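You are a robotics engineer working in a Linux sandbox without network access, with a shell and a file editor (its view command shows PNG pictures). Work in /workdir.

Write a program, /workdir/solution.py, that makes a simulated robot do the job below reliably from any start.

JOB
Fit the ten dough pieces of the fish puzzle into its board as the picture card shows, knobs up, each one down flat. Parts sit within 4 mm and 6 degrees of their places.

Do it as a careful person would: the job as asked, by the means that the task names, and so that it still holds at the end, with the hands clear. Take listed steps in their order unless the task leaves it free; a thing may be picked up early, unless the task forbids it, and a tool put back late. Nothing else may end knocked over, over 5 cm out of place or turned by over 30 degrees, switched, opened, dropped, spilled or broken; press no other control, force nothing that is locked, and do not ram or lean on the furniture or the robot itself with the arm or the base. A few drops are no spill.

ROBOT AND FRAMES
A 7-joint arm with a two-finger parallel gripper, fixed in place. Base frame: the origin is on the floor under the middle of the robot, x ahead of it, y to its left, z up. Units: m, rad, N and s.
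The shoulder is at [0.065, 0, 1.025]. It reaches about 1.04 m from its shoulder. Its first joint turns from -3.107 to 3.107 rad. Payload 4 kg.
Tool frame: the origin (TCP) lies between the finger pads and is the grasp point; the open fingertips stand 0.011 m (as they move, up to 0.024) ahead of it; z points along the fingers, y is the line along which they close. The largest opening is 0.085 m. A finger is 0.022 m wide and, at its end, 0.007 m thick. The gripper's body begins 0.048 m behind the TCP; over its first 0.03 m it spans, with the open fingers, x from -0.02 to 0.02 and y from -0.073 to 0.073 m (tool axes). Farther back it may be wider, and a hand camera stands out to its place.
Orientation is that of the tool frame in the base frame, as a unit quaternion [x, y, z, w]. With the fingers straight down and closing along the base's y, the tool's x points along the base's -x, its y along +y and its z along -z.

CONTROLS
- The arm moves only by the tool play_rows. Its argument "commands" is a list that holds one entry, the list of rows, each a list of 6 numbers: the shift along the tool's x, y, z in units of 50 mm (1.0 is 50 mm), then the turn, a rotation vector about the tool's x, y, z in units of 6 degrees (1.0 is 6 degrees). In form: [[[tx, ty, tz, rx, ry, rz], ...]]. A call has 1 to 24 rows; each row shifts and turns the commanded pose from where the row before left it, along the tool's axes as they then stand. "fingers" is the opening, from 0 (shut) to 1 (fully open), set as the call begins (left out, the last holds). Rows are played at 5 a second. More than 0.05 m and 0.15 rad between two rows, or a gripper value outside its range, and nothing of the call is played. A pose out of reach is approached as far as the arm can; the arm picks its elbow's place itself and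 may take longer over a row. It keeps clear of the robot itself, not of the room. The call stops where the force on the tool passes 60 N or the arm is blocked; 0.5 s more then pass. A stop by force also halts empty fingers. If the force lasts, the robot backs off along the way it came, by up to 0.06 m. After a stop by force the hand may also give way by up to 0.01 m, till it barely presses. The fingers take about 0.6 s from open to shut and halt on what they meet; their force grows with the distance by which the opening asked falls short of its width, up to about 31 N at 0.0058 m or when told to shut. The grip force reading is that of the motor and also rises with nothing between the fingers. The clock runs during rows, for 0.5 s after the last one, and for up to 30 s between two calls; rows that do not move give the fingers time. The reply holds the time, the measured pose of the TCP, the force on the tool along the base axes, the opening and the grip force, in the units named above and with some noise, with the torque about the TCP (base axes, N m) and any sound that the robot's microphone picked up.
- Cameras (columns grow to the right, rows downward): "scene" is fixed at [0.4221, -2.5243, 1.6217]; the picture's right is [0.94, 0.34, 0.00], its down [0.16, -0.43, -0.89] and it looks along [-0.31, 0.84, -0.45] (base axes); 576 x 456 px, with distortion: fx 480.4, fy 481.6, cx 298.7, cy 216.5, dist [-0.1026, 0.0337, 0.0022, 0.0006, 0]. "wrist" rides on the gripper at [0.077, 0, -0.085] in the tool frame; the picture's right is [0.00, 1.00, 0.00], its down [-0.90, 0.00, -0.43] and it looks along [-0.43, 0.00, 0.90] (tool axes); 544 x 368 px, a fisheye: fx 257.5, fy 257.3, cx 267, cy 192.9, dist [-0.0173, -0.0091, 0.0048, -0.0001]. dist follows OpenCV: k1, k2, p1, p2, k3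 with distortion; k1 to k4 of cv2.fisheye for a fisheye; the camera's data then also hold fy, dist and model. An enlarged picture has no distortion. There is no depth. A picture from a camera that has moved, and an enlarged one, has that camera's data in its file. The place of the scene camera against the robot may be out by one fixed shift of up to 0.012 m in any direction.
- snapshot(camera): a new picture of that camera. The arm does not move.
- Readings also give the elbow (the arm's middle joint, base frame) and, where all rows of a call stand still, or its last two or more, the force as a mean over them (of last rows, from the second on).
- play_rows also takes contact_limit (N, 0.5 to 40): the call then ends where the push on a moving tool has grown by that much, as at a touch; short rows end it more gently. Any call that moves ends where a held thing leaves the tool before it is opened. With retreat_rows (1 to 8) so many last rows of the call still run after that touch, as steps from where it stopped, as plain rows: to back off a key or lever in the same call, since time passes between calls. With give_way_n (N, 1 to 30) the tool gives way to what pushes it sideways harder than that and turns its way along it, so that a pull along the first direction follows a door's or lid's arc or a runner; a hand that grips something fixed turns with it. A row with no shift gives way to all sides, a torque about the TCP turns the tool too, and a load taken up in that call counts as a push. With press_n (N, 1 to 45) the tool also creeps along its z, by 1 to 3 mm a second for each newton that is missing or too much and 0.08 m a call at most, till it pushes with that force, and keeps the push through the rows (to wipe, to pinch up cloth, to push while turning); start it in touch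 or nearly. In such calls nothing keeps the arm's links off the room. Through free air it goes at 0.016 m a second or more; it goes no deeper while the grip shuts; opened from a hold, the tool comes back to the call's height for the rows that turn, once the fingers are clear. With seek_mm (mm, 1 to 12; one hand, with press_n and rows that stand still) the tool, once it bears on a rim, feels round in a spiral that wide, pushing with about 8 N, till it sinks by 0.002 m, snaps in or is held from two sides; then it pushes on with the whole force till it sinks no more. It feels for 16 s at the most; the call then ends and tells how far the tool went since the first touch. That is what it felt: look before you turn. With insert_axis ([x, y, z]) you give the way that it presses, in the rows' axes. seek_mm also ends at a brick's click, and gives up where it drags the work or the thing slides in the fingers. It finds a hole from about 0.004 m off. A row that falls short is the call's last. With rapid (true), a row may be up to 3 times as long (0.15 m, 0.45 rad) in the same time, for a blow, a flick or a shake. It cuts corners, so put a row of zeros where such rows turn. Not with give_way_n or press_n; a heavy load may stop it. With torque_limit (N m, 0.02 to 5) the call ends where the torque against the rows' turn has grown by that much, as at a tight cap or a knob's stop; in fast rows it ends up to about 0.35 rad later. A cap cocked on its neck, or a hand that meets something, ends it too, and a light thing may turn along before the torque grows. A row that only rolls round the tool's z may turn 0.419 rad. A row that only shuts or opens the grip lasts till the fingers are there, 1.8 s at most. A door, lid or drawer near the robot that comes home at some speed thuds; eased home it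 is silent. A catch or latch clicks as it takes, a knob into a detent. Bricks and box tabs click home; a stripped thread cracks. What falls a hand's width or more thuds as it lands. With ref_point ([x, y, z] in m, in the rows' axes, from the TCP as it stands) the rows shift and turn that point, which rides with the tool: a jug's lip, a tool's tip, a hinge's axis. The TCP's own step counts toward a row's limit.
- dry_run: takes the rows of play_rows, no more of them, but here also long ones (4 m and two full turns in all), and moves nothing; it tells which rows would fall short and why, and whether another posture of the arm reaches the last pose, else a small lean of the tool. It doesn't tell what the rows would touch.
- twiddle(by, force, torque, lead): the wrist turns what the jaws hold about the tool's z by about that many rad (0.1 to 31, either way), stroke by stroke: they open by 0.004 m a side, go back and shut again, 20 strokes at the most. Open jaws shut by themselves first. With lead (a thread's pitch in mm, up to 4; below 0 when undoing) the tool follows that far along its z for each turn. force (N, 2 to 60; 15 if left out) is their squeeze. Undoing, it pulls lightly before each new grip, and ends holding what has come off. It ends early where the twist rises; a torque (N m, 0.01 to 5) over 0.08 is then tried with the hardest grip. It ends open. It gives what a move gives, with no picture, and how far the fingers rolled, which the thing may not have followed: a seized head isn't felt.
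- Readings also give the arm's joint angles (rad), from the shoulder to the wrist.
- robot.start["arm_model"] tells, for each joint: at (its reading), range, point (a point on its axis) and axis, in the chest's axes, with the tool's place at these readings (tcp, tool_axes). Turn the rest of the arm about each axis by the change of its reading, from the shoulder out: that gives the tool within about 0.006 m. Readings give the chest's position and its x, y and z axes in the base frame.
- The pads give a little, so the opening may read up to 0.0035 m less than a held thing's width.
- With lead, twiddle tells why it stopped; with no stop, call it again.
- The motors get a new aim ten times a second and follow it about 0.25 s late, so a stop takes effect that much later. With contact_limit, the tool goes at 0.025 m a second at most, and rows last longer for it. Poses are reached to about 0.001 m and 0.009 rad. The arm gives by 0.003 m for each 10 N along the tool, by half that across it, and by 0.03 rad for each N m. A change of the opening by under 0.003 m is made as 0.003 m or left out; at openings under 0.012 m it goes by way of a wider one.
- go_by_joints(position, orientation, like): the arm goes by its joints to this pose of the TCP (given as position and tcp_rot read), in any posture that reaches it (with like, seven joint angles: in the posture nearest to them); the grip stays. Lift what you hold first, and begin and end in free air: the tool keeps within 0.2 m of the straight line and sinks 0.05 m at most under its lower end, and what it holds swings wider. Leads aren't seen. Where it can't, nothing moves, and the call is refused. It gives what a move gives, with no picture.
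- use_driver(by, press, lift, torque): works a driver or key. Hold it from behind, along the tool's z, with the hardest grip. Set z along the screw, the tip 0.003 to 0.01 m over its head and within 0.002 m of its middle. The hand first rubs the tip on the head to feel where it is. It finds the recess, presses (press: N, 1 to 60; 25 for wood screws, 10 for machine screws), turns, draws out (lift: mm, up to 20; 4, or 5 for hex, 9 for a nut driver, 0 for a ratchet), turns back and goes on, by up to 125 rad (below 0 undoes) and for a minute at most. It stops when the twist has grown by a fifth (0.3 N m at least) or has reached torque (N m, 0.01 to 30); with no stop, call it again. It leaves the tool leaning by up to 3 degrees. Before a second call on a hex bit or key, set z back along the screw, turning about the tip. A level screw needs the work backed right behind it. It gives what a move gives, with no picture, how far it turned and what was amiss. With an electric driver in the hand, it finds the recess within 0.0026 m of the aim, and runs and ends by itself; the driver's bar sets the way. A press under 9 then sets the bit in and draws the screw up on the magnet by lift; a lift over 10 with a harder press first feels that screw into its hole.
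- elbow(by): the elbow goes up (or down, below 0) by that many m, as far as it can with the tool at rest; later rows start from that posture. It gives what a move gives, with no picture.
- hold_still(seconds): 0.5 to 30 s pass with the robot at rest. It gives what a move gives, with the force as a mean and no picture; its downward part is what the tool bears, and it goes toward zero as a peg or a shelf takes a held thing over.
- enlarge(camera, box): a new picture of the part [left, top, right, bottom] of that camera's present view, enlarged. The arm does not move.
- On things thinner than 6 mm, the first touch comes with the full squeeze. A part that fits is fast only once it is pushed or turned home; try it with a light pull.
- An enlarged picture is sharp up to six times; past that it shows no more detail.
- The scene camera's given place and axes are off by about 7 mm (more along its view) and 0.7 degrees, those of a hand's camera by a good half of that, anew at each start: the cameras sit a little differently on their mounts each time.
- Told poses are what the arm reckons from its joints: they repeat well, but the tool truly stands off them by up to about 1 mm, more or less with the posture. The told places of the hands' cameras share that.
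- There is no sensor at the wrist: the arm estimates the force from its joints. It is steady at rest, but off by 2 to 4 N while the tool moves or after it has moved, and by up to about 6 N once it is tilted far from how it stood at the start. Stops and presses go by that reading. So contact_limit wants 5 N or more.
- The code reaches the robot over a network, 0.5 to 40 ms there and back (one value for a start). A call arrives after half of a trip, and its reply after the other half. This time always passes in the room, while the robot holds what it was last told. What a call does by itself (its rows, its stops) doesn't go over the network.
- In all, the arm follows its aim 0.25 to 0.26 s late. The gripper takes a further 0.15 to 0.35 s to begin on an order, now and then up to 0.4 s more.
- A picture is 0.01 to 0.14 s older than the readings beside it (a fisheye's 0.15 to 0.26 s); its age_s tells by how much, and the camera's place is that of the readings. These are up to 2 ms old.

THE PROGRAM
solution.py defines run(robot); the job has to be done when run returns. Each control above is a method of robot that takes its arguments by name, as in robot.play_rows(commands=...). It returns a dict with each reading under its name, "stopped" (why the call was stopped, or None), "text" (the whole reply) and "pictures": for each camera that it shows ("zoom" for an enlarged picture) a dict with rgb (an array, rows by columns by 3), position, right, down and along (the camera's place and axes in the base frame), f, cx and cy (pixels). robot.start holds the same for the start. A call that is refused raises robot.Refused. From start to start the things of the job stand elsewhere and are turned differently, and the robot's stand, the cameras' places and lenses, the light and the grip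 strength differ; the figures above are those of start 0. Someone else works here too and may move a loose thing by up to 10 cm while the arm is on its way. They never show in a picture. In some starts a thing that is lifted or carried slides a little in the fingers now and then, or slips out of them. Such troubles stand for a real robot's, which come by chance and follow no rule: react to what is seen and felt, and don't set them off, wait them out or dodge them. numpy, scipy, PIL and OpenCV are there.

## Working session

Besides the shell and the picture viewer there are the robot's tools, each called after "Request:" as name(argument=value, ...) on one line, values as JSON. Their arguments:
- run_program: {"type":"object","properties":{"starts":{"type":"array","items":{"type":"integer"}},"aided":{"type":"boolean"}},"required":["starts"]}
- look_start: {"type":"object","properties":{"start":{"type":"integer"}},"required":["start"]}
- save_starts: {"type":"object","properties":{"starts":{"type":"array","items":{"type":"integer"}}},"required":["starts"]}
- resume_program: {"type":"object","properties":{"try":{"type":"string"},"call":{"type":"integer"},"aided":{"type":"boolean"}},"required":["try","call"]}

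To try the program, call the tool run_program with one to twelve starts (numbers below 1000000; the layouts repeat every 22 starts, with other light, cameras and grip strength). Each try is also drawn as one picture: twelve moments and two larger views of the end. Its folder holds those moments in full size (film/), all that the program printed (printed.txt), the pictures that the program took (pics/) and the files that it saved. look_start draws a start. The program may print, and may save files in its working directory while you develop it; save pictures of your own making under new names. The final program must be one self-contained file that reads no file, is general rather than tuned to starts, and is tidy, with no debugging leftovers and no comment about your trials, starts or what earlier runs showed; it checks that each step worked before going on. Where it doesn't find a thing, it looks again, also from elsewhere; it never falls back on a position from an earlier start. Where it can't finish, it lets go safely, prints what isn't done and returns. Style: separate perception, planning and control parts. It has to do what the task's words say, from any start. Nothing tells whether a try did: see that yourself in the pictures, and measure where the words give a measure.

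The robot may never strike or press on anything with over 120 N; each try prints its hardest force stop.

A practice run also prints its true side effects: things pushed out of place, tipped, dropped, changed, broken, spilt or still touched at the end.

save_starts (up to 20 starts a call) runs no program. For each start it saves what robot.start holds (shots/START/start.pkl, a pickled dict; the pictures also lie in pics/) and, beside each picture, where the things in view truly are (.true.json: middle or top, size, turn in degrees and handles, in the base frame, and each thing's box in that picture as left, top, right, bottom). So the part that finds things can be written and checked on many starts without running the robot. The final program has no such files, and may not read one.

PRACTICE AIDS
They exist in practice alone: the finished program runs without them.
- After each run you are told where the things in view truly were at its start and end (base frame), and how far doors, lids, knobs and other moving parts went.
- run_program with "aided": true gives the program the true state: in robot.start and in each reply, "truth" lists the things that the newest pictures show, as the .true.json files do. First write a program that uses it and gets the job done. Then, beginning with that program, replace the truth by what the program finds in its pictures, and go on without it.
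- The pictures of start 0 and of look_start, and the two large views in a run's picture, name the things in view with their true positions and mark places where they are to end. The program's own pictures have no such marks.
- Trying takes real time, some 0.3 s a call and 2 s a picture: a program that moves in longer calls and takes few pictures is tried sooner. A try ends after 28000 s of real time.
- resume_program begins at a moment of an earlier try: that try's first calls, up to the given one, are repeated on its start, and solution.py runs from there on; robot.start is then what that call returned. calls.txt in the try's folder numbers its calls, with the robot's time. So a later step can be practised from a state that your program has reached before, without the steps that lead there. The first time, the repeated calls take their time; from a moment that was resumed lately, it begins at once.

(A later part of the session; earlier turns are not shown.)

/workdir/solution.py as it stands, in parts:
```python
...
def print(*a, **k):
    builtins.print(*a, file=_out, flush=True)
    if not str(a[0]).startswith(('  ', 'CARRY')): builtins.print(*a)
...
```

```bash
cd /workdir; cat runs/087*/out.txt | awk '/STOP/ || $4<0.96' | sort -k2,2 -s | awk '{printf "%s | ", $0; if (NR%3==0) print ""}'
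```

```text
9 A 1.00 0.95 12.4/5.7 STOP:15.9/2.1 | 2 A 1.00 0.91 12.0/8.6 STOP:12.0/3.5 | 4 A 1.00 0.91 STOP:12.0/5.2 11.2/3.1 | 
9 A 1.01 0.91 STOP:12.0/2.6 11.6/1.4 | 0 A 1.00 0.90 11.6/6.6 STOP:20.5/0.2 | 2 A 0.99 0.92 11.9/9.3 STOP:20.8/0.0 | 
3 A 1.00 0.98 12.4/8.7 STOP:20.8/0.1 | 4 A 1.00 0.94 11.9/8.2 11.6/3.2 | 7 A 1.00 0.94 STOP:20.5/1.3 11.6/2.2 | 
6 A 1.00 0.96 12.2/6.3 STOP:12.5/4.2 | 8 A 0.99 0.93 11.0/1.4 STOP:12.5/4.3 | 2 B 1.00 0.99 12.7/7.6 STOP:12.4/3.9 | 
5 B 1.00 0.85 12.7/8.3 STOP:11.1/0.0 | 6 B 0.99 0.85 12.4/7.8 STOP:11.9/2.7 | 7 B 1.00 0.83 STOP:13.2/4.7 STOP:10.8/0.0 | 
0 B 0.98 0.96 12.0/8.4 STOP:12.8/6.3 | 0 B 1.00 0.86 12.0/11.1 STOP:20.8/0.0 | 3 B 1.00 0.92 STOP:12.0/6.2 11.2/2.2 | 
5 B 1.00 0.87 10.4/4.4 STOP:11.2/2.1 | 6 B 1.00 0.90 12.4/9.8 STOP:11.2/1.0 | 8 B 1.00 0.78 11.2/36.7 STOP:10.8/0.2 | 
1 B 1.00 0.92 11.9/8.3 STOP:11.9/4.8 | 2 B 1.00 0.97 STOP:12.7/7.4 11.6/3.4 | 5 B 1.00 0.93 11.6/10.5 STOP:12.4/3.5 | 
2 C 0.99 0.93 12.7/6.7 STOP:13.2/1.0 | 8 C 1.00 0.88 12.7/6.4 STOP:21.3/0.0 | 0 C 1.00 1.00 12.7/8.7 STOP:16.5/2.5 | 
6 C 0.96 0.81 12.5/3.8 STOP:21.3/0.0 | 9 C 1.00 0.91 12.5/4.9 STOP:20.1/2.2 | 2 D 0.99 0.99 12.4/6.0 STOP:11.6/1.2 | 
3 D 1.00 1.00 11.9/5.4 STOP:13.2/6.2 | 0 D 1.00 0.98 12.4/10.6 STOP:12.8/6.8 | 6 D 0.98 0.84 11.9/9.3 9.2/11.6 | 
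1 D 1.00 0.96 12.5/5.0 STOP:11.8/0.6 | 3 D 1.00 0.90 12.5/5.3 STOP:11.0/0.1 | 4 D 1.00 0.98 12.9/4.8 STOP:19.4/2.0 | 
7 D 1.00 0.96 12.9/5.7 STOP:13.3/0.8 | 
```

```bash
cd /workdir; grep -h STOP runs/05[3-9]*/out.txt runs/06[0-2]*/out.txt | grep -v "^ " | cut -c1-170 | head -50; for d in runs/05[3-9]* runs/06[0-2]*; do echo -n "${d:5} $(grep -c . $d/out.txt) | "; done
```

```text
053_start0 18 | 054_start0 27 | 054_start13 43 | 054_start25 37 | 054_start27 24 | 054_start28 37 | 054_start29 23 | 054_start30 23 | 054_start31 19 | 055_start27 72 | 055_start29 75 | 055_start30 41 | 055_start31 44 | 056_start27 44 | 056_start29 57 | 056_start30 28 | 056_start31 33 | 057_start23 0 | 058_start23 0 | 059_start23 0 | 060_start23 0 | 060_start5 0 | 061_start23 0 | 062_start23 0 | 
```

```bash
cd /workdir; for d in runs/0[2-7]*; do [ -f $d/solution.py ] && grep -q "range(3)\]+\[rest(3.0),rest(3.0)\]" $d/solution.py && echo $d; done | head; grep -h "STOP[0-9]" runs/*/out.txt | awk 'NF>9' | cut -c1-190 | head -40
```

```text
runs/065_start34
runs/065_start35
runs/065_start38
2 0 1.00 0.92 ask 10.8 11.5/5.1 STOP6:12.0/3.5 11.5/2.3 11.5/2.1 11.5/2.1 11.5/2.1 11.5/2.0
3 50 1.00 0.93 ask 10.8 12.5/7.5 STOP8:12.8/3.2 STOP2:20.3/0.1 12.0/3.1 11.5/2.3 11.5/2.3 11.5/2.2
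4 -75 1.00 0.82 ask 10.8 12.5/6.7 STOP10:11.2/1.4 10.9/1.2 10.9/1.1 10.9/1.1 10.9/1.0 10.9/0.9
8 25 0.98 0.86 ask 10.8 12.5/7.0 STOP8:11.5/0.8 11.5/4.6 STOP2:20.8/0.1 11.2/2.5 11.2/2.0 11.2/2.2
0 -50 1.00 0.90 ask 10.8 11.6/6.1 STOP4:12.0/1.7 11.6/2.2 11.6/1.4 11.6/1.5 11.6/1.4 11.6/1.5
0 -75 0.91 0.81 ask 10.2 STOP1:10.8/11.9 10.4/1.6 10.4/1.2 10.4/1.3 10.4/0.4 10.4/1.1 10.4/0.6
2 -25 1.00 0.91 ask 10.8 12.0/8.9 STOP6:12.0/4.6 11.6/2.6 11.6/2.1 11.6/2.1 11.2/1.9 11.2/2.3
3 50 1.00 0.86 ask 10.8 10.8/20.6 STOP3:20.4/0.0 11.2/2.2 10.8/1.4 10.8/2.5 10.8/1.6 10.8/1.3
3 -75 0.92 0.92 ask 10.3 STOP1:11.6/5.9 10.8/2.8 10.8/3.3 10.8/2.6 10.8/3.5 10.8/3.2 10.8/3.2
4 50 1.00 0.91 ask 10.8 STOP1:11.6/3.1 11.2/2.2 11.2/2.5 11.2/2.0 11.2/2.0 11.2/2.4 11.2/2.3
5 -25 1.00 0.86 ask 10.8 12.4/9.0 STOP8:12.4/1.7 11.2/3.0 11.2/2.2 10.8/1.7 10.8/1.6 10.8/1.3
5 25 0.94 0.94 ask 10.5 STOP1:12.0/4.8 11.2/2.7 11.2/3.2 11.2/2.6 11.2/3.3 11.2/3.1 11.2/3.1
5 -50 0.89 0.79 ask 10.0 STOP1:19.6/0.1 10.0/1.2 10.0/1.3 10.0/1.3 10.0/0.9 10.0/1.1 10.0/1.3
6 0 1.00 0.74 ask 10.8 11.6/12.7 STOP3:20.8/0.2 11.2/22.1 STOP2:12.4/4.0 STOP2:10.8/0.3 10.8/0.0 10.8/0.0
7 -50 1.00 0.89 ask 10.8 12.0/9.3 STOP5:19.2/2.5 11.6/1.7 11.6/1.5 11.6/0.8 11.6/0.7 11.6/1.5
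7 -75 0.92 0.76 ask 10.2 STOP1:11.6/3.0 STOP7:10.4/0.1 10.8/0.2 10.8/0.7 10.8/0.8 10.8/0.3 10.8/0.9
8 25 1.00 0.82 ask 10.8 STOP1:10.8/0.3 10.8/0.8 10.8/1.4 10.8/0.9 10.8/0.6 10.8/0.7 10.8/1.2
```

```bash
cd /workdir; cat > /tmp/j3.py <<'E'
import glob,collections,numpy as np,re
T=collections.defaultdict(list); S=collections.defaultdict(lambda:collections.defaultdict(list))
for d in sorted(glob.glob('/workdir/runs/06[4-9]*')+glob.glob('/workdir/runs/070*')):
    try: src=open(d+'/solution.py').read()
    except Exception: continue
    if 'ASKS=' not in src: continue
    for l in open(d+'/out.txt'):
        w=l.split()
        if len(w)<7: continue
        ask=float(w[1]); j='STOP' in l; de=float(w[3])<.96; a,b=[[float(x) for x in t.split(':')[-1].split('/')] for t in w[5:7]]
        r=(j,de,a[0],a[1],b[0],b[1],w[4] in('fell','lost'),w[4]!='-'); T[ask].append(r); S[d.split('/')[-1]][ask].append(r)
for k,v in sorted(T.items()):
    v=np.array(v,float); print(k,'jolts %d dents %d of %d'%(v[:,0].sum(),v[:,1].sum(),len(v)),'first %.1f/%.1f steady %.1f/%.1f'%tuple(np.median(v[v[:,0]==0,2:6],0)),'fell %d of %d'%tuple(v[:,6:].sum(0)))
for d,t in S.items(): print(d,' | '.join('%.1f %d/%d sf %.1f'%(k,sum(x[0] for x in v),len(v),np.median([x[5] for x in v if not x[0]] or [0])) for k,v in sorted(t.items())))
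E
python /tmp/j3.py
```

```text
10.1 jolts 0 dents 0 of 37 first 12.4/6.2 steady 11.6/4.0 fell 0 of 0
10.6 jolts 2 dents 2 of 33 first 12.8/5.7 steady 12.0/3.4 fell 0 of 0
10.7 jolts 19 dents 14 of 50 first 12.4/7.5 steady 11.6/4.7 fell 0 of 0
10.8 jolts 7 dents 8 of 16 first 12.2/6.8 steady 11.6/4.6 fell 2 of 9
11.0 jolts 7 dents 2 of 34 first 12.8/4.5 steady 12.0/2.9 fell 0 of 0
11.1 jolts 2 dents 3 of 45 first 12.5/5.5 steady 12.0/3.5 fell 0 of 0
11.4 jolts 3 dents 1 of 33 first 13.1/3.8 steady 12.4/2.4 fell 0 of 0
11.5 jolts 10 dents 9 of 68 first 12.8/4.7 steady 12.2/2.9 fell 0 of 19
11.75 jolts 23 dents 14 of 42 first 12.8/3.9 steady 12.4/2.3 fell 0 of 0
11.9 jolts 11 dents 6 of 26 first 12.9/4.0 steady 12.4/2.2 fell 2 of 15
12.3 jolts 10 dents 8 of 30 first 13.3/3.3 steady 12.9/1.6 fell 4 of 20
066_start30 10.8 2/7 sf 4.2 | 11.5 0/3 sf 2.9 | 11.9 1/6 sf 2.0 | 12.3 6/9 sf 1.5
066_start31 10.8 4/5 sf 5.9 | 11.5 2/13 sf 2.9 | 11.9 6/12 sf 2.2 | 12.3 1/11 sf 1.8
066_start38 10.8 1/4 sf 4.6 | 11.5 0/5 sf 3.1 | 11.9 4/8 sf 2.5 | 12.3 3/10 sf 1.6
067_start27 10.7 2/6 sf 5.1 | 11.1 0/8 sf 3.2 | 11.5 3/7 sf 3.2 | 11.8 5/5 sf 0.0
067_start29 10.7 2/12 sf 4.2 | 11.1 1/12 sf 3.4 | 11.5 0/8 sf 2.5 | 11.8 4/10 sf 2.2
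067_start30 10.7 4/8 sf 4.6 | 11.1 1/10 sf 3.8 | 11.5 0/7 sf 3.3 | 11.8 2/6 sf 2.0
067_start31 10.7 6/10 sf 5.2 | 11.1 0/3 sf 3.6 | 11.5 1/6 sf 3.7 | 11.8 2/3 sf 2.5
067_start34 10.7 2/9 sf 4.5 | 11.1 0/8 sf 3.2 | 11.5 2/12 sf 2.7 | 11.8 7/13 sf 2.5
067_start38 10.7 3/5 sf 5.4 | 11.1 0/4 sf 3.7 | 11.5 2/7 sf 3.8 | 11.8 3/5 sf 2.6
068_start35 10.1 0/11 sf 4.3 | 10.6 2/13 sf 3.6 | 11.0 3/12 sf 3.2 | 11.4 1/10 sf 2.4
068_start36 10.1 0/15 sf 4.0 | 10.6 0/11 sf 3.4 | 11.0 4/11 sf 3.1 | 11.4 2/13 sf 2.3
068_start43 10.1 0/11 sf 3.8 | 10.6 0/9 sf 3.3 | 11.0 0/11 sf 2.6 | 11.4 0/10 sf 2.4
```

```bash
cd /workdir && ls && cat dev/build.sh && wc -l src/*.py && cat dev/judge.py
```

```text
__pycache__
dev
pics
runs
shots
solution.py
src
start0
#!/bin/bash
cd /workdir
if [ "$1" = final ]; then
  cat src/a_model.py src/b1_view.py src/b2_chart.py src/b3_scene.py src/c_planning.py src/d_control.py | grep -v '#D$' > solution.py
else
  cat src/a_model.py src/b1_view.py src/b2_chart.py src/b3_scene.py src/c_planning.py src/d_control.py src/z_dev.py > solution.py
fi
python -m py_compile solution.py && wc -l solution.py
   271 src/a_model.py
   317 src/b1_view.py
   151 src/b2_chart.py
   310 src/b3_scene.py
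   404 src/c_planning.py
   562 src/d_control.py
    34 src/z_dev.py
  2049 total
exec(open('/workdir/dev/base.py').read())
def judge(board,P):
    best=None
    P=np.array(P,float); B=flat(board[0],board[1],0,board[2]*DEG)
    nominal=np.array([p.place[:2,3]+(p.outline.min(0)+p.outline.max(0))/2 for p in PIECES])
    for dy in np.linspace(-.5,.5,11):
        B=flat(board[0],board[1],0,(board[2]+dy)*DEG); e=np.linalg.norm(carry_outline(B,nominal)-P[:,:2],axis=1)*1e3
        if best is None or (e**2).sum()<(best**2).sum(): best=e
    return np.round(best,1),P[:,2]-board[2]
if __name__=='__main__':
    print(judge((0.407,0.435,-41),[(0.336,0.497,-41),(0.394,0.486,-41),(0.358,0.445,-41),(0.431,0.453,-41),(0.397,0.414,-40),(0.446,0.405,-39),(0.499,0.39,-41),(0.461,0.35,-40),(0.464,0.481,-42),(0.368,0.379,-41)]))
```

```bash
cd /workdir && cat src/a_model.py
```

```text
"""Fit the ten knobbed dough pieces of the fish puzzle into its board.

The file has four parts: the model of the puzzle and the hand, perception
(wrist camera only), planning, and control.  Units are m, rad and N.
"""
from collections import namedtuple
from contextlib import suppress
from heapq import heappop, heappush
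from itertools import product

import cv2
import numpy as np
from scipy.ndimage import gaussian_filter1d
from scipy.optimize import least_squares
from scipy.spatial.transform import Rotation

# ======================================================================
# Model
# ======================================================================

MM = 0.001
DEG = np.pi / 180
UP = np.array([0.0, 0.0, 1.0])

# Corners of the cutting pattern in the board's frame (mm, head toward -x).
NODES = dict(
    nose=(-126, -2), h1=(-108, 28), h2=(-72, 50), m1=(-62, 0), h3=(-72, -48), h4=(-108, -27),
    t1=(-22, 60), c1=(-14, 8), b1=(-22, -58), t2=(36, 50), c2=(26, -4), b2=(36, -46),
    t3=(74, 22), b3=(74, -20), c3=(74, 2), tm=(112, -2), tt=(126, 58), tb=(120, -64),
    f1=(2, 94), f2=(48, 80), g1=(2, -90), g2=(26, -88))
FISH = "h4 h3 b1 g1 g2 b2 b3 tb tm tt t3 t2 f2 f1 t1 h2 h1 nose"
# The picture on the card: name, colour and corners of each piece.
PATTERN = (
    ("head", "yellow", "nose h4 h3 m1 h2 h1"),
    ("upper front", "red", "m1 c1 t1 h2"),
    ("lower front", "blue", "h3 b1 c1 m1"),
    ("upper middle", "orange", "c1 c2 t2 t1"),
    ("lower middle", "pink", "b1 b2 c2 c1"),
    ("rear", "green", "b2 b3 t3 t2 c2"),
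    ("upper tail", "purple", "c3 tm tt t3"),
    ("lower tail", "orange", "b3 tb tm c3"),
    ("top fin", "blue", "t1 t2 f2 f1"),
    ("belly fin", "red", "b1 g1 g2 b2"))

TABLE_HEIGHT = 0.73          # nominal; measured during the camera calibration
TABLE_HALF = (0.420, 0.338)
BOARD_HALF = (0.150, 0.115)
BOARD_TOP = 16.7 * MM
RECESS_FLOOR = 7.8 * MM
PIECE_TOP = 12.5 * MM
KNOB_MIDDLE = 28 * MM
KNOB_TOP = 34 * MM
KNOB_RADIUS = 7 * MM
GRIP_SQUASH = 0.14           # by this share the dough gets narrower between the fingers
CARD_HALF_WIDTH, CARD_HEIGHT, CARD_LEAN = 0.17, 0.26, 26 * DEG

FINGERTIP = 24 * MM          # ahead of the TCP when nearly shut
FINGER_HALF_WIDTH = 11 * MM
# Spheres (x, y, z, radius) in the tool frame that enclose the hand and the wrist.
HAND = np.array([
    (0, 0.045, -0.06, 0.026), (0, -0.045, -0.06, 0.026), (0, 0, -0.10, 0.047),
    (0, 0, -0.16, 0.047), (0, 0, -0.22, 0.047), (0, 0, -0.31, 0.065), (0.08, 0, -0.10, 0.03),
    (0.045, 0.02, -0.16, 0.035), (0.045, -0.02, -0.16, 0.035), (-0.035, 0, -0.12, 0.03)])


class Setback(Exception):
    """A step did not work; the job recovers and tries again."""


class Refusal(Setback):
    """The robot would not make a move."""


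class Shortfall(Setback):
    """The arm stopped short of its aim."""


def wrap(angle):
    return (angle + np.pi) % (2 * np.pi) - np.pi


def unit(vectors):
    return vectors / (np.linalg.norm(vectors, axis=-1, keepdims=True) + 1e-12)


def frame(position=(0, 0, 0), axes=np.eye(3)):
    """A pose as a 4 x 4 matrix."""
    pose = np.eye(4)
    pose[:3, :3], pose[:3, 3] = axes, position
    return pose


def turn(vector):
    return Rotation.from_rotvec(vector).as_matrix()


def flat(x, y, z, yaw):
    """The pose of a thing that lies level."""
    return frame((x, y, z), turn(yaw * UP))


def carry_points(pose, points):
    return points @ pose[:3, :3].T + pose[:3, 3]


def nudged(pose, step):
    """The pose shifted by step[:3] and turned about its own origin by step[3:6], in base axes."""
    return frame(pose[:3, 3] + step[:3], turn(step[3:6]) @ pose[:3, :3])


def difference(pose, other):
    """The step that takes `other` to `pose`."""
    return np.r_[pose[:3, 3] - other[:3, 3],
                 Rotation.from_matrix(pose[:3, :3] @ other[:3, :3].T).as_rotvec()]


def yaw_of(pose):
    return np.arctan2(pose[1, 0] - pose[0, 1], pose[0, 0] + pose[1, 1])


def lean_of(pose):
    return np.arccos(np.clip(pose[2, 2], -1, 1))


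def tipped(pose):
    """Whether a piece leans too far to be taken by its knob."""
    return lean_of(pose) > 40 * DEG


def knob_of(pose):
    return carry_points(pose, KNOB_MIDDLE * UP)


def tool_pose(readings):
    return frame(readings["position"], Rotation.from_quat(readings["tcp_rot"]).as_matrix())


def hand_axes(tool):
    """Level axes that go with a tool pose: away from the camera, along the closing line, and up."""
    closing = unit(tool[:3, 1] * (1, 1, 0))
    return np.c_[np.cross(closing, UP), closing, UP]


def squash(direction, share):
    """The change of shape of a piece that is made narrower along one of its directions."""
    direction = unit(np.r_[direction, 0])
    return -share * np.outer(direction, direction)


def at_height(outline, z):
    return np.c_[outline, np.broadcast_to(z, len(outline))]


def carry_outline(pose, outline):
    return outline @ pose[:2, :2].T + pose[:2, 3]


def depth_in(outline, points):
    """How far points lie inside a polygon; negative outside."""
    polygon = np.float32(outline / MM)
    return np.array([cv2.pointPolygonTest(polygon, (x / MM, y / MM), True) for x, y in points]) * MM


def edge_normals(outline):
    along = unit(np.roll(outline, -1, 0) - outline)
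    return np.c_[along[:, 1], -along[:, 0]]


def grown(outline, by):
    """A counter-clockwise polygon with all its edges moved outward."""
    after = edge_normals(outline)
    before = np.roll(after, 1, 0)
    return outline + by * (before + after) / (1 + (before * after).sum(1, keepdims=True))


def hull(*outlines):
    corners = np.float32(np.concatenate(outlines) / MM)
    return cv2.approxPolyDP(cv2.convexHull(corners), 0.05, True)[:, 0] * MM


def centroid(outline):
    following = np.roll(outline, -1, 0)
    cross = outline[:, 0] * following[:, 1] - outline[:, 1] * following[:, 0]
    return ((outline + following) * cross[:, None]).sum(0) / (3 * cross.sum())


def pattern_outline(corners):
    return np.array([NODES[name] for name in corners.split()]) * MM


def rectangle(half):
    return np.array([(-1, -1), (1, -1), (1, 1), (-1, 1)]) * np.array(half)


def rim_samples(outline, margin, spacing):
    """Points along the straight parts of a polygon, and the outward normal at each."""
    points, normals = [], []
    for start, end, normal in zip(outline, np.roll(outline, -1, 0), edge_normals(outline)):
        length = np.linalg.norm(end - start)
        share = np.linspace(margin, length - margin, int((length - 2 * margin) / spacing) + 1) / length
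        points.append(start + share[:, None] * (end - start))
        normals.append(np.tile(normal, (len(share), 1)))
    return np.concatenate(points), np.concatenate(normals)


class Rim(namedtuple("Rim", "upper lower normals")):
    """Points along a solid's upper and lower edge, and the outward normal at each."""

    def silhouette(self, eye):
        """The points that the eye sees farthest out, with their normals and tangents."""
        slope = ((eye - self.upper) * self.normals).sum(1) / (eye[2] - self.upper[:, 2])
        drop = self.lower - self.upper
        side_seen = (drop * self.normals).sum(1) > slope * drop[:, 2]
        return np.where(side_seen[:, None], self.lower, self.upper), self.normals, np.cross(UP, self.normals)

    def carried(self, pose):
        normals = unit(self.normals @ np.linalg.inv(pose[:3, :3]))
        return Rim(carry_points(pose, self.upper), carry_points(pose, self.lower), normals)


class Ball(namedtuple("Ball", "centre radius")):
    """The head of a knob."""

    def silhouette(self, eye):
        """Like a rim's, without the part where the stem shows."""
        sight = unit(eye - self.centre)
        first = unit(np.cross(sight, (1, 0, 0)))
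        angles = np.arange(0, 360, 9)[:, None] * DEG
        normals = np.cos(angles) * first + np.sin(angles) * np.cross(sight, first)
        normals = normals[normals[:, 2] > -0.06]
        return self.centre + self.radius * normals, normals, np.cross(sight, normals)


def rim_of(outline, upper, lower, margin, spacing, side=1):
    """The rim along an outline; `upper` and `lower` are (offset, height) in mm; side -1 is a hole."""
    points, normals = rim_samples(outline, margin * MM, spacing * MM)
    edges = [at_height(points + offset * MM * normals, z * MM) for offset, z in (upper, lower)]
    return Rim(*edges, side * at_height(normals, 0))


class Piece:
    """One piece.  Its origin lies on its underside, below the knob."""

    def __init__(self, name, colour, corners):
        self.name, self.colour = f"{colour} {name}", colour
        outline = grown(pattern_outline(corners), -0.7 * MM)
        middle = centroid(outline)
        self.outline = outline - middle
        self.place = flat(*middle, RECESS_FLOOR, 0)
        self.radius = np.linalg.norm(self.outline, axis=1).max()
        self.corners = np.r_[at_height(self.outline, 0), at_height(self.outline, PIECE_TOP)]
        self.rim = rim_of(self.outline, (-0.05, 12.0), (-0.05, 1.3), 3.5, 1.2)

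    def lies_flat(self, pose, height):
        """Whether all corners are down at a height, and none rests on the board or on another piece."""
        corners = carry_points(pose, at_height(self.outline, 0))[:, 2] - height
        return abs(corners).max() < 4.5 * MM

    def offset(self, pose):
        """How far a pose in the board's frame is from the piece's place: distance and angle."""
        step = difference(pose, self.place)
        return np.linalg.norm(step[:2]), abs(step[5])


PIECES = [Piece(*entry) for entry in PATTERN]
KNOB = Ball((KNOB_MIDDLE + 1.4 * MM) * UP, KNOB_RADIUS)
RECESS = grown(pattern_outline(FISH), 0.7 * MM)
BOARD_RIM = Rim(*map(np.concatenate, zip(
    rim_of(RECESS, (0, 16.2), (-0.7, 7.9), 4, 2, side=-1),
    rim_of(rectangle(BOARD_HALF), (-0.15, 16.7), (0, 0), 20, 4))))
```

```bash
cd /workdir && cat src/d_control.py
```

```text
# ======================================================================
# Control
# ======================================================================

MOST_ROWS = 24
ROW_UNITS = np.repeat([50 * MM, 6 * DEG], 3)
FULL_OPENING = 85 * MM
OPEN = 28 * MM           # around a knob
RELEASE = 23 * MM        # among the other knobs
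PINCH = 10.9 * MM        # on a knob; adjusted from grip to grip
KNOB_STIFFNESS = 1800    # N/m; how the grip force grows as the opening asked shrinks
CREEP_TIME = 3.0         # s; so long the dough gives between the fingers
LEAST_GRIP = 1.0         # N; below it nothing is held
SAFE_GRIP = 1.8          # N; enough for a carry
GOOD_GRIP = 3.8          # N; firm, and still less than dents the dough


class Arm:
    """Moves the hand from stance to stance and works the fingers."""

    def __init__(self, robot, planner):
        self.robot, self.planner = robot, planner
        self.readings = robot.start
        self.stance = planner.stance_of(self.pose())

    def pose(self):
        return tool_pose(self.readings)

    def opening(self):
        return self.readings["grip_width"]

    def grips(self):
        return self.readings["grip_force"] > LEAST_GRIP and 4 * MM < self.opening() < 17 * MM

    def command(self, control, **arguments):
        try:
            self.readings = control(**arguments)
        except self.robot.Refused as refusal:
            self.abandon(Refusal(f"the robot refused a move ({refusal})"))
        if self.readings["stopped"]:
            print("   STOP", self.readings["grip_width"], self.readings["grip_force"], self.readings["force"], self.readings["position"])  #D
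            self.abandon(Setback(f"a move was cut short ({self.readings['stopped']})"))

    def abandon(self, setback):
        self.stance = self.planner.stance_of(self.pose())
        raise setback

    def play(self, rows, **options):
        self.command(self.robot.play_rows, commands=[rows.tolist()], **options)

    def swing(self, pose, posture):
        self.command(self.robot.go_by_joints, position=pose[:3, 3].tolist(), like=list(posture),
                     orientation=Rotation.from_matrix(pose[:3, :3]).as_quat().tolist())

    def rest(self, seconds=0.4, **options):
        self.play(np.zeros((round(5 * seconds), 6)), **options)

    def fingers(self, opening):
        self.rest(0.2, fingers=float(opening / FULL_OPENING))

    def pinch(self, opening):
        """Closes the fingers on dough until it has stopped giving.  Returns how often they jolted meanwhile."""
        for jolts in range(4):
            with suppress(Setback):
                if not jolts:
                    self.fingers(opening)
                    print("   pinch", round(opening * 1e3, 2), self.opening(), self.readings["grip_force"])  #D
                self.rest(CREEP_TIME)
                print("   steady", self.opening(), self.readings["grip_force"])  #D
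                return jolts
        raise Setback("the fingers do not come to rest")

    def expect(self, pose):
        error = difference(self.pose(), pose)
        if np.linalg.norm(error[:3]) > 12 * MM or np.linalg.norm(error[3:]) > 5 * DEG:
            self.abandon(Shortfall("the arm fell short of its aim"))

    def follow(self, way, step, angle, **options):
        """Goes through stances in rows of at most `step` and `angle`."""
        poses = []
        for start, end in zip([self.stance] + way, way):
            count = int(max(np.divide(start.gap(end), (step, angle)))) + 1
            poses += [start.toward(end, share).pose() for share in np.arange(1, count + 1) / count]
        for first in range(0, len(poses), MOST_ROWS):
            leg = [self.pose()] + poses[first:first + MOST_ROWS]
            changes = [difference(np.linalg.inv(pose) @ following, np.eye(4)) for pose, following in zip(leg, leg[1:])]
            self.play(changes / ROW_UNITS, **options)
            self.expect(leg[-1])
        self.stance = way[-1]

    def settle(self, goal):
        """Makes a short, exact move and comes to rest."""
        try:
            self.swing(goal.pose(), self.readings["joint angles"])
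        except Refusal:
            print("   REFUSED settle")  #D
            self.follow([goal], 8 * MM, 2 * DEG)
        self.stance = goal
        self.rest()
        self.expect(goal.pose())

    def rise(self, height):
        if self.stance.point[2] < height - MM:
            self.follow([self.stance.level(height)], 12 * MM, 2 * DEG)

    def folded(self):
        joints = self.readings["joint angles"]
        return joints[5] < 0 or abs(joints[2]) > 1.8 or abs(joints[4]) > 2.4

    def unfold(self):
        """Brings the arm back into its usual posture, high over the table."""
        print("   UNFOLD", self.readings["joint angles"])  #D
        home, posture = self.planner.home()
        with suppress(Setback):
            self.follow(self.planner.route(self.stance, self.stance.at(home.point)), 35 * MM, 7 * DEG)
        self.swing(home.pose(), posture)
        self.stance = home

    def cross(self, goal, height, laden):
        """Follows the planned way to a stance, and puts the elbow up again whenever it has swung aside."""
        pace = (20 * MM, 4.5 * DEG) if laden else (35 * MM, 7 * DEG)
        way = self.planner.route(self.stance, goal.level(max(goal.point[2], height)))
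        for stop in self.planner.stages(self.stance, way):
            self.follow([stop], *pace)
            print("   travel", len(way), np.round(difference(self.pose(), stop.pose()) * K, 1), self.readings["joint angles"])  #D
            if np.linalg.norm(self.planner.raised_elbow(self.pose())[1] - self.readings["elbow"]) > 0.06:
                self.command(self.robot.elbow, by=0.2)
        if goal.point[2] < height:
            self.follow([goal], *pace)
        self.settle(goal)

    def travel(self, goal, height, laden):
        """Goes to a stance, keeping at least at a height.  An empty arm that falls short unfolds and tries again."""
        self.rise(height)
        for afresh in [False] if laden else [self.folded(), True]:
            if afresh:
                self.unfold()
            with suppress(Shortfall):
                return self.cross(goal, height, laden)
            print("   SHORT", self.readings["joint angles"], [line for line in self.readings["text"].split("\n") if "short" in line])  #D
        self.planner.missed.append(goal)
        raise Setback("the arm does not get there")


class Job:
    """The steps of the job, each one checked by the camera."""

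    ATTEMPTS = 12    # carries of one piece

    def __init__(self, robot):
        self.scene = Scene()
        self.camera = Camera(robot, lambda: self.arm.readings)
        self.planner = Planner(robot.start, self.scene, self.camera.in_tool)
        self.arm = Arm(robot, self.planner)
        self.attempts = dict.fromkeys(PIECES, 0)
        self.pinches = [PINCH]      # estimates of the opening that gives a good grip
        self.tighter = dict.fromkeys(PIECES, 0.0)
        self.shunned = {piece: [] for piece in PIECES}
        self.last_seen = {}

    def travel_height(self):
        hold, droop = self.scene.hold, 0
        if hold and tipped(self.held_pose()):
            droop = 2 * hold.piece.radius - KNOB_MIDDLE
        elif hold:
            droop = hold.piece.radius * np.sin(lean_of(self.held_pose()))
        return self.scene.tallest() + TRAVEL_RISE + droop

    def go(self, stance):
        self.arm.travel(stance, self.travel_height(), laden=self.scene.hold is not None)

    def look(self, point, radius):
        return self.camera.close(self.arm.pose(), point, radius)

    def look_down(self, point, distance, radius, slant=0.0, aside=0.0):
        self.go(self.planner.lookout(point, distance, self.arm.stance, slant, aside))
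        return self.look(point, radius)

    # ---- finding things ----

    def first_sight(self):
        """Roughly where the table is; if it isn't in view, looks round for it."""
        turns = [0, 90 * DEG, -90 * DEG]
        while (table := find_table([self.camera.wide(rebalance=True)], self.planner.shoulder)) is None:
            if not turns:
                raise Setback("the table was not found")
            self.go(self.planner.facing(self.arm.stance.point, turns.pop(0), 15 * DEG))
        return table

    def find_work(self):
        """Finds the table, the board and the card."""
        scene, views = self.scene, []
        table = self.first_sight() if scene.table is None else scene.table
        self.arm.fingers(OPEN)
        for stance in self.planner.overviews(table[:3, 3]):
            self.go(stance)
            views.append(self.camera.wide(rebalance=not views))
            seen = find_table(views, self.planner.shoulder)
            scene.table = table if seen is None else seen
            if scene.board is None and not scene.find_board(views[-1]):
                continue
            if scene.card is None:
                scene.card = find_card(views[-1], scene.table, scene.board)
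            if len(views) > 1 and scene.card is not None:
                return
        if scene.board is None:
            raise Setback("the board was not found")

    def watch_board(self, view):
        """Updates the board from a view; if it has been moved, finds it again and returns false."""
        if self.scene.track_board(view):
            return True
        wide = self.camera.wide()
        if self.scene.track_board(wide):
            return True
        if not self.scene.find_board(wide):
            if self.scene.hold:
                raise Setback("the board is not where it was")
            for stance in self.planner.overviews(self.scene.table[:3, 3]):
                self.go(stance)
                if self.scene.find_board(self.camera.wide()):
                    break
        return False

    def calibrate(self):
        """Measures how the camera sits on the hand, from views of the board."""
        scene = self.scene
        for _ in range(4):
            views, fits = [], []
            for stance in self.planner.calibration_stances():
                self.go(stance)
                view = self.look(scene.board[:3, 3], 0.13)
                fit = scene.fit_board(view, scene.board, 10, 6, (14, 8, 4, 2, 1))
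                print("   cal", np.round(fit.params * K, 1), round(fit.support, 2), fit.length)  #D
                if fit.support < 0.6 or fit.length < 100:
                    self.watch_board(view)
                    break
                views.append(view)
                fits.append(fit)
            else:
                mount, board, misfit = solve_mount(views, fits)
                print("   mount", np.round(difference(mount, np.eye(4)) * K, 2), np.round(board[:3, 3], 4), round(misfit, 2))  #D
                if misfit < 2.5:
                    self.camera.mount, scene.board, scene.height = mount, board, board[2, 3]
                    return
                scene.board = fits[-1].pose
        raise Setback("the views of the board do not agree")

    def examine(self, colour, point):
        """Takes a close look at a patch of colour, and from more sides if it doesn't lie flat on the table."""
        scene = self.scene
        above = self.look_down(point, 0.2, 0.11)
        patch = scene.patch_near(above, colour, point)
        if patch is None:
            return
        point = patch.mean(0)
        if scene.board_gap(point) > 0.02 and scene.identify(above, colour, point):
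            return
        scene.track_board(above)
        views = [above, self.look_down(point, 0.2, 0.1, slant=25 * DEG)]
        if scene.triangulate(views, colour, point):
            return
        views.append(self.look_down(point, 0.2, 0.1, slant=25 * DEG, aside=110 * DEG))
        if not scene.find_tumbled(views, colour, point):
            scene.strays.append((colour, point))

    def spot(self):
        """Looks for the missing pieces from where the hand is.  Returns the patches of colour that stay unclear."""
        scene, view = self.scene, self.camera.wide()
        unclear = []
        for colour in dict.fromkeys(piece.colour for piece in scene.missing()):
            for patch in scene.patches(view, colour, scene.table[:3, 3], 0.56, 3 * MM):
                point = patch.mean(0)
                if scene.lacks(colour) and not (
                        scene.board_gap(point) > 0.02 and scene.identify(self.look(point, 0.06), colour, point)):
                    unclear.append((colour, point))
        return unclear

    def search(self):
        """Looks for the missing pieces, first where they were last seen and then all over the table."""
        scene, planner = self.scene, self.planner
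        nearby = [planner.lookout(self.last_seen[piece], 0.28, self.arm.stance)
                  for piece in scene.missing() if piece in self.last_seen]
        scene.strays, examined = [], []
        for number, stance in enumerate(nearby + planner.overviews(scene.table[:3, 3])):
            if not scene.missing():
                return
            self.go(stance)
            unclear = self.spot()
            for colour, point in unclear if nearby or number > 1 else []:
                if scene.lacks(colour) and sum(np.linalg.norm(point - other) < 0.03 for other in examined) < 2:
                    examined.append(point)
                    self.examine(colour, point)

    def inspect(self, piece, pose):
        """Checks from above that a piece lies flat at a pose."""
        scene = self.scene
        scene.forget(piece)
        scene.loose[piece], self.last_seen[piece] = pose, pose[:3, 3]
        local = np.linalg.inv(scene.board) @ pose
        view = self.look_down(pose[:3, 3] + PIECE_TOP * UP, 0.18, 0.09)
        if scene.board_gap(pose[:3, 3]) == 0:
            self.watch_board(view)
            pose = scene.board @ local
        sighting = scene.sight_flat(view, piece, pose)
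        if sighting:
            scene.record(piece, sighting)
        else:
            scene.forget(piece)
            self.examine(piece.colour, pose[:3, 3] + PIECE_TOP * UP)

    # ---- handling a piece ----

    def squeeze(self, piece):
        """Closes the fingers on a knob, and learns from the force how far to close them next time."""
        width = min(self.scene.width(piece, self.scene.pinched[piece]) + 0.03, 1)
        opening = width * (np.mean(self.pinches) - self.tighter[piece])
        jolted = self.arm.pinch(opening)
        force = self.arm.readings["grip_force"]
        if not jolted and width == 1 and not self.tighter[piece] and LEAST_GRIP < force < 2 * GOOD_GRIP:
            self.pinches.append(opening + (force - GOOD_GRIP) / KNOB_STIFFNESS)
        if force < SAFE_GRIP:
            self.tighter[piece] += 0 if jolted else (1.5 - force / SAFE_GRIP) * MM
            raise Setback("the grip is too weak")

    def pick(self, piece, stance):
        """Pinches a piece's knob, measures how it sits in the fingers, and lifts it."""
        scene, arm = self.scene, self.arm
        point = self.last_seen[piece] = scene.loose[piece][:3, 3]
        self.go(stance.raised(SPOT_HEIGHT))
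        arm.fingers(OPEN)
        if not scene.track_loose(self.look(point + PIECE_TOP * UP, 0.07), piece):
            scene.forget(piece)
            raise Setback("it is not where it was")
        pose = scene.loose[piece]
        arm.settle(stance.at(knob_of(pose)))
        scene.pinched[piece] = arm.pose()[:3, 1] @ pose[:3, :3]
        try:
            self.squeeze(piece)
            if not scene.take_hold(self.look(point + PIECE_TOP * UP, 0.065), piece):
                raise Setback("it is not between the fingers")
        except Setback as setback:
            print(f"The {piece.name}: {setback}.")
            self.release()
            self.inspect(piece, pose)
            return False
        arm.rise(max(self.travel_height(), arm.stance.point[2] + 0.04))
        return True

    def held_pose(self):
        return self.arm.pose() @ self.scene.hold.pose

    def bring(self, goal, rise):
        """Moves the held piece to a height over a level pose."""
        self.arm.settle(self.arm.stance.moving(self.scene.hold, frame(rise * UP) @ goal))

    def release(self):
        self.arm.fingers(RELEASE)
        self.arm.rest()
        self.scene.hold = None
        self.arm.rise(self.travel_height())

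    def lay_down(self, stance, goal):
        """Puts the held piece on the table."""
        scene, piece = self.scene, self.scene.hold.piece
        self.go(stance.level(self.travel_height()))
        scene.track_hold(self.look(self.held_pose()[:3, 3], 0.075))
        self.bring(goal, 0.03)
        self.bring(goal, piece.radius * np.sin(lean_of(self.held_pose())) + 0.5 * MM)
        self.release()
        self.inspect(piece, goal)

    def align(self, aside):
        """Brings the held piece just over its seat, shifted by `aside`, and returns that seat."""
        scene, piece = self.scene, self.scene.hold.piece
        for _ in range(7):
            held = self.held_pose()
            view = self.look((held[:3, 3] + carry_points(scene.board, piece.place[:3, 3])) / 2, 0.095)
            if scene.track_hold(view) is None:
                raise Setback("it is not seen in the fingers")
            if not self.watch_board(view):
                stance = self.arm.stance.moving(scene.hold, scene.board @ piece.place)
                if not np.isfinite(self.planner.strain(stance)):
                    raise Setback("its seat is out of reach with this grip")
                self.go(stance.level(self.travel_height()))
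                continue
            scene.track_seated(view)
            seat = frame(aside) @ scene.board @ best_seat(piece, scene.hold.shape, scene)
            held = self.held_pose()
            slide = np.linalg.norm(knob_of(held) - self.arm.stance.point)
            askew = abs(held[:3, 2] @ hand_axes(view.tool)[:, 1])
            error = difference(held, frame(HOVER * UP) @ seat)
            print("   align", np.round(error * K, 2), "seat", np.round(difference(np.linalg.inv(scene.board) @ seat, piece.place) * K, 2)[[0, 1, 5]], "slide %.1f" % (slide * 1e3), self.arm.readings["grip_force"])  #D
            if slide > 5 * MM or askew > 3 * DEG or lean_of(held) > 12 * DEG:
                raise Setback("it has slid in the fingers")
            miss = np.linalg.norm(error[:2]) + abs(error[5]) * piece.radius + abs(error[2]) / 4
            if miss > 0.8 * MM:
                self.bring(seat, HOVER)
            if miss < 1.5 * MM:
                return seat
        raise Setback("it does not come to rest over its seat")

    def seat(self, stance):
        """Lowers the held piece into its seat.  If it catches on an edge, tries again farther from that side."""
        scene, arm, piece = self.scene, self.arm, self.scene.hold.piece
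        self.go(stance.level(self.travel_height()))
        aside = np.zeros(3)
        for _ in range(3):
            seat = self.align(aside)
            over, hold = arm.stance, scene.hold
            self.bring(seat, 5.5 * MM)
            lifted = scene.track_hold(self.look(seat[:3, 3] + PIECE_TOP * UP, 0.065))
            print("   half down", lifted, arm.readings["grip_force"], arm.readings["force"])  #D
            if lifted is None or lifted < 1.5 * MM:
                scene.hold = hold    # it was seen better above the board's shade
                self.bring(seat, 0.3 * MM)
                print("   floor", np.round(difference(self.held_pose(), seat) * K, 2), np.round(difference(np.linalg.inv(scene.board) @ self.held_pose(), piece.place) * K, 2)[[0, 1, 5]], np.round(np.linalg.inv(arm.pose())[:3] @ np.r_[knob_of(self.held_pose()), 1] * 1e3, 2))  #D
                self.release()
                self.inspect(piece, seat)
                return
            aside += 0.6 * MM * unit(self.held_pose()[:3, 2] * (1, 1, 0))
            arm.settle(over.raised(8 * MM))
        raise Setback("it catches on an edge")

    def pick_by_faces(self, piece, carry):
        """Pinches the raised edge of a piece that has tipped over."""
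        scene, arm = self.scene, self.arm
        pose = scene.loose[piece]
        self.last_seen[piece] = pose[:3, 3]
        arm.fingers(OPEN + 18 * MM * np.sin(abs(lean_of(pose) - lean_of(carry.stopover))))
        self.go(carry.start.backed(SPOT_HEIGHT))
        scene.forget(piece)
        arm.follow([carry.start, carry.end], 5 * MM, 2 * DEG, contact_limit=8)
        scene.pinched[piece] = UP
        print("   edge", np.round(np.array(carry.start[1:]) / DEG), round(lean_of(pose) / DEG))  #D
        arm.pinch(scene.width(piece, UP) * np.mean(self.pinches) * PIECE_TOP / (2 * KNOB_RADIUS))
        if not arm.grips():
            raise Setback("its edge is not between the fingers")
        scene.hold = Hold(piece, np.linalg.inv(arm.pose()) @ carry.stopover, scene.shapes[piece])

    def tip_back(self):
        """Stands a piece that is held by its faces on the table at a slant, and lets it sink down flat."""
        arm, piece = self.arm, self.scene.hold.piece
        stance = self.planner.tipping_back(arm.stance)
        self.go(stance)
        self.last_seen[piece] = np.r_[self.held_pose()[:2, 3], self.scene.height]
        arm.fingers(RELEASE)
        self.scene.hold = None
        arm.follow([stance.backed(SPOT_HEIGHT)], 4 * MM, 2 * DEG)

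    def set_aside(self):
        self.arm.rise(self.travel_height())
        if tipped(self.held_pose()):
            self.tip_back()
        else:
            self.lay_down(*self.planner.setting_down(self.arm.stance))

    def set_down_here(self):
        """Lowers the held piece until it rests on what is below."""
        with suppress(Setback):
            self.arm.follow([self.arm.stance.level(self.scene.height + KNOB_MIDDLE)], 4 * MM, 2 * DEG, contact_limit=5)
        self.release()

    def recover(self):
        """After a setback, lays down what is still held and gets the hand clear."""
        scene, arm = self.scene, self.arm
        for unload in (self.set_aside, self.set_aside, self.set_down_here, self.release):
            try:
                arm.rest()
                if scene.hold:
                    self.last_seen[scene.hold.piece] = np.r_[arm.stance.point[:2], scene.height]
                if scene.hold and arm.grips():
                    unload()
                else:
                    self.release()
                return
            except Setback as setback:
                print(f"While recovering, {setback}.")

    # ---- the whole job ----

    def next_carry(self):
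        """The piece to move next and its carry: first what isn't flat on the table, then what is easiest."""
        scene = self.scene
        waiting = [piece for piece in scene.loose if self.attempts[piece] < self.ATTEMPTS]
        in_the_way = [piece for piece in waiting if not scene.on_table(piece)]
        for group in (in_the_way, waiting):
            carries = [(piece, self.planner.carry(piece, self.shunned[piece])) for piece in group]
            carries = [(piece, carry) for piece, carry in carries
                       if carry and (carry.stopover is not None or not scene.blocked(piece))]
            if carries:
                return min(carries, key=lambda entry: entry[1].cost - 2 * scene.loose[entry[0]][2, 3] / PIECE_TOP)
        return None, None

    def move(self, piece, carry):
        if tipped(self.scene.loose[piece]):
            self.pick_by_faces(piece, carry)
            self.set_aside()
        elif self.pick(piece, carry.start):
            if carry.stopover is None:
                self.shunned[piece].append(self.scene.pinched[piece])
                self.seat(carry.end)
            else:
                self.lay_down(carry.end, carry.stopover)

    def fit_pieces(self):
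        """Carries pieces until all that can be found are seated.  If one won't go in, checks the others."""
        while True:
            self.search()
            piece, carry = self.next_carry()
            if piece is None:
                return
            self.attempts[piece] += 1
            print("CARRY", piece.name, round(carry.cost, 1), round(carry.start.tilt / DEG), carry.stopover is not None, "t", self.arm.readings["t"])  #D
            try:
                self.move(piece, carry)
            except Setback as setback:
                print(f"The {piece.name}: {setback}.")
                self.recover()
            if piece not in self.scene.seated and self.attempts[piece] % 3 == 0:
                self.check_board()

    def check_board(self):
        """Looks at the whole board once more from high over it, and closely at each piece that is in doubt."""
        scene = self.scene
        for _ in range(2):
            centre = scene.board[:3, 3]
            self.go(self.planner.lookout(centre, 0.27, self.planner.facing(centre)))
            if self.watch_board(self.look(centre, 0.15)):
                break
        unsure = {}
        for piece, local in scene.seated.items():
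            pose = scene.board @ local
            sighting = scene.sight_flat(self.look(pose[:3, 3] + PIECE_TOP * UP, 0.06), piece, pose)
            if not (sighting and scene.in_place(piece, sighting.pose)):
                unsure[piece] = local
        for piece, local in unsure.items():
            self.inspect(piece, scene.board @ local)

    def run(self):
        calibrated = False
        for _ in range(4):
            try:
                if not calibrated:
                    self.find_work()
                    self.calibrate()
                    calibrated = True
                self.fit_pieces()
                self.check_board()
                if len(self.scene.seated) == len(PIECES):
                    break
            except Setback as setback:
                print(f"Setback: {setback}.")
                self.recover()
        left = [piece.name for piece in PIECES if piece not in self.scene.seated]
        print(f"Not in place: {', '.join(left)}." if left else "All ten pieces are down flat in their places.")


def run(robot):
    Job(robot).run()
```

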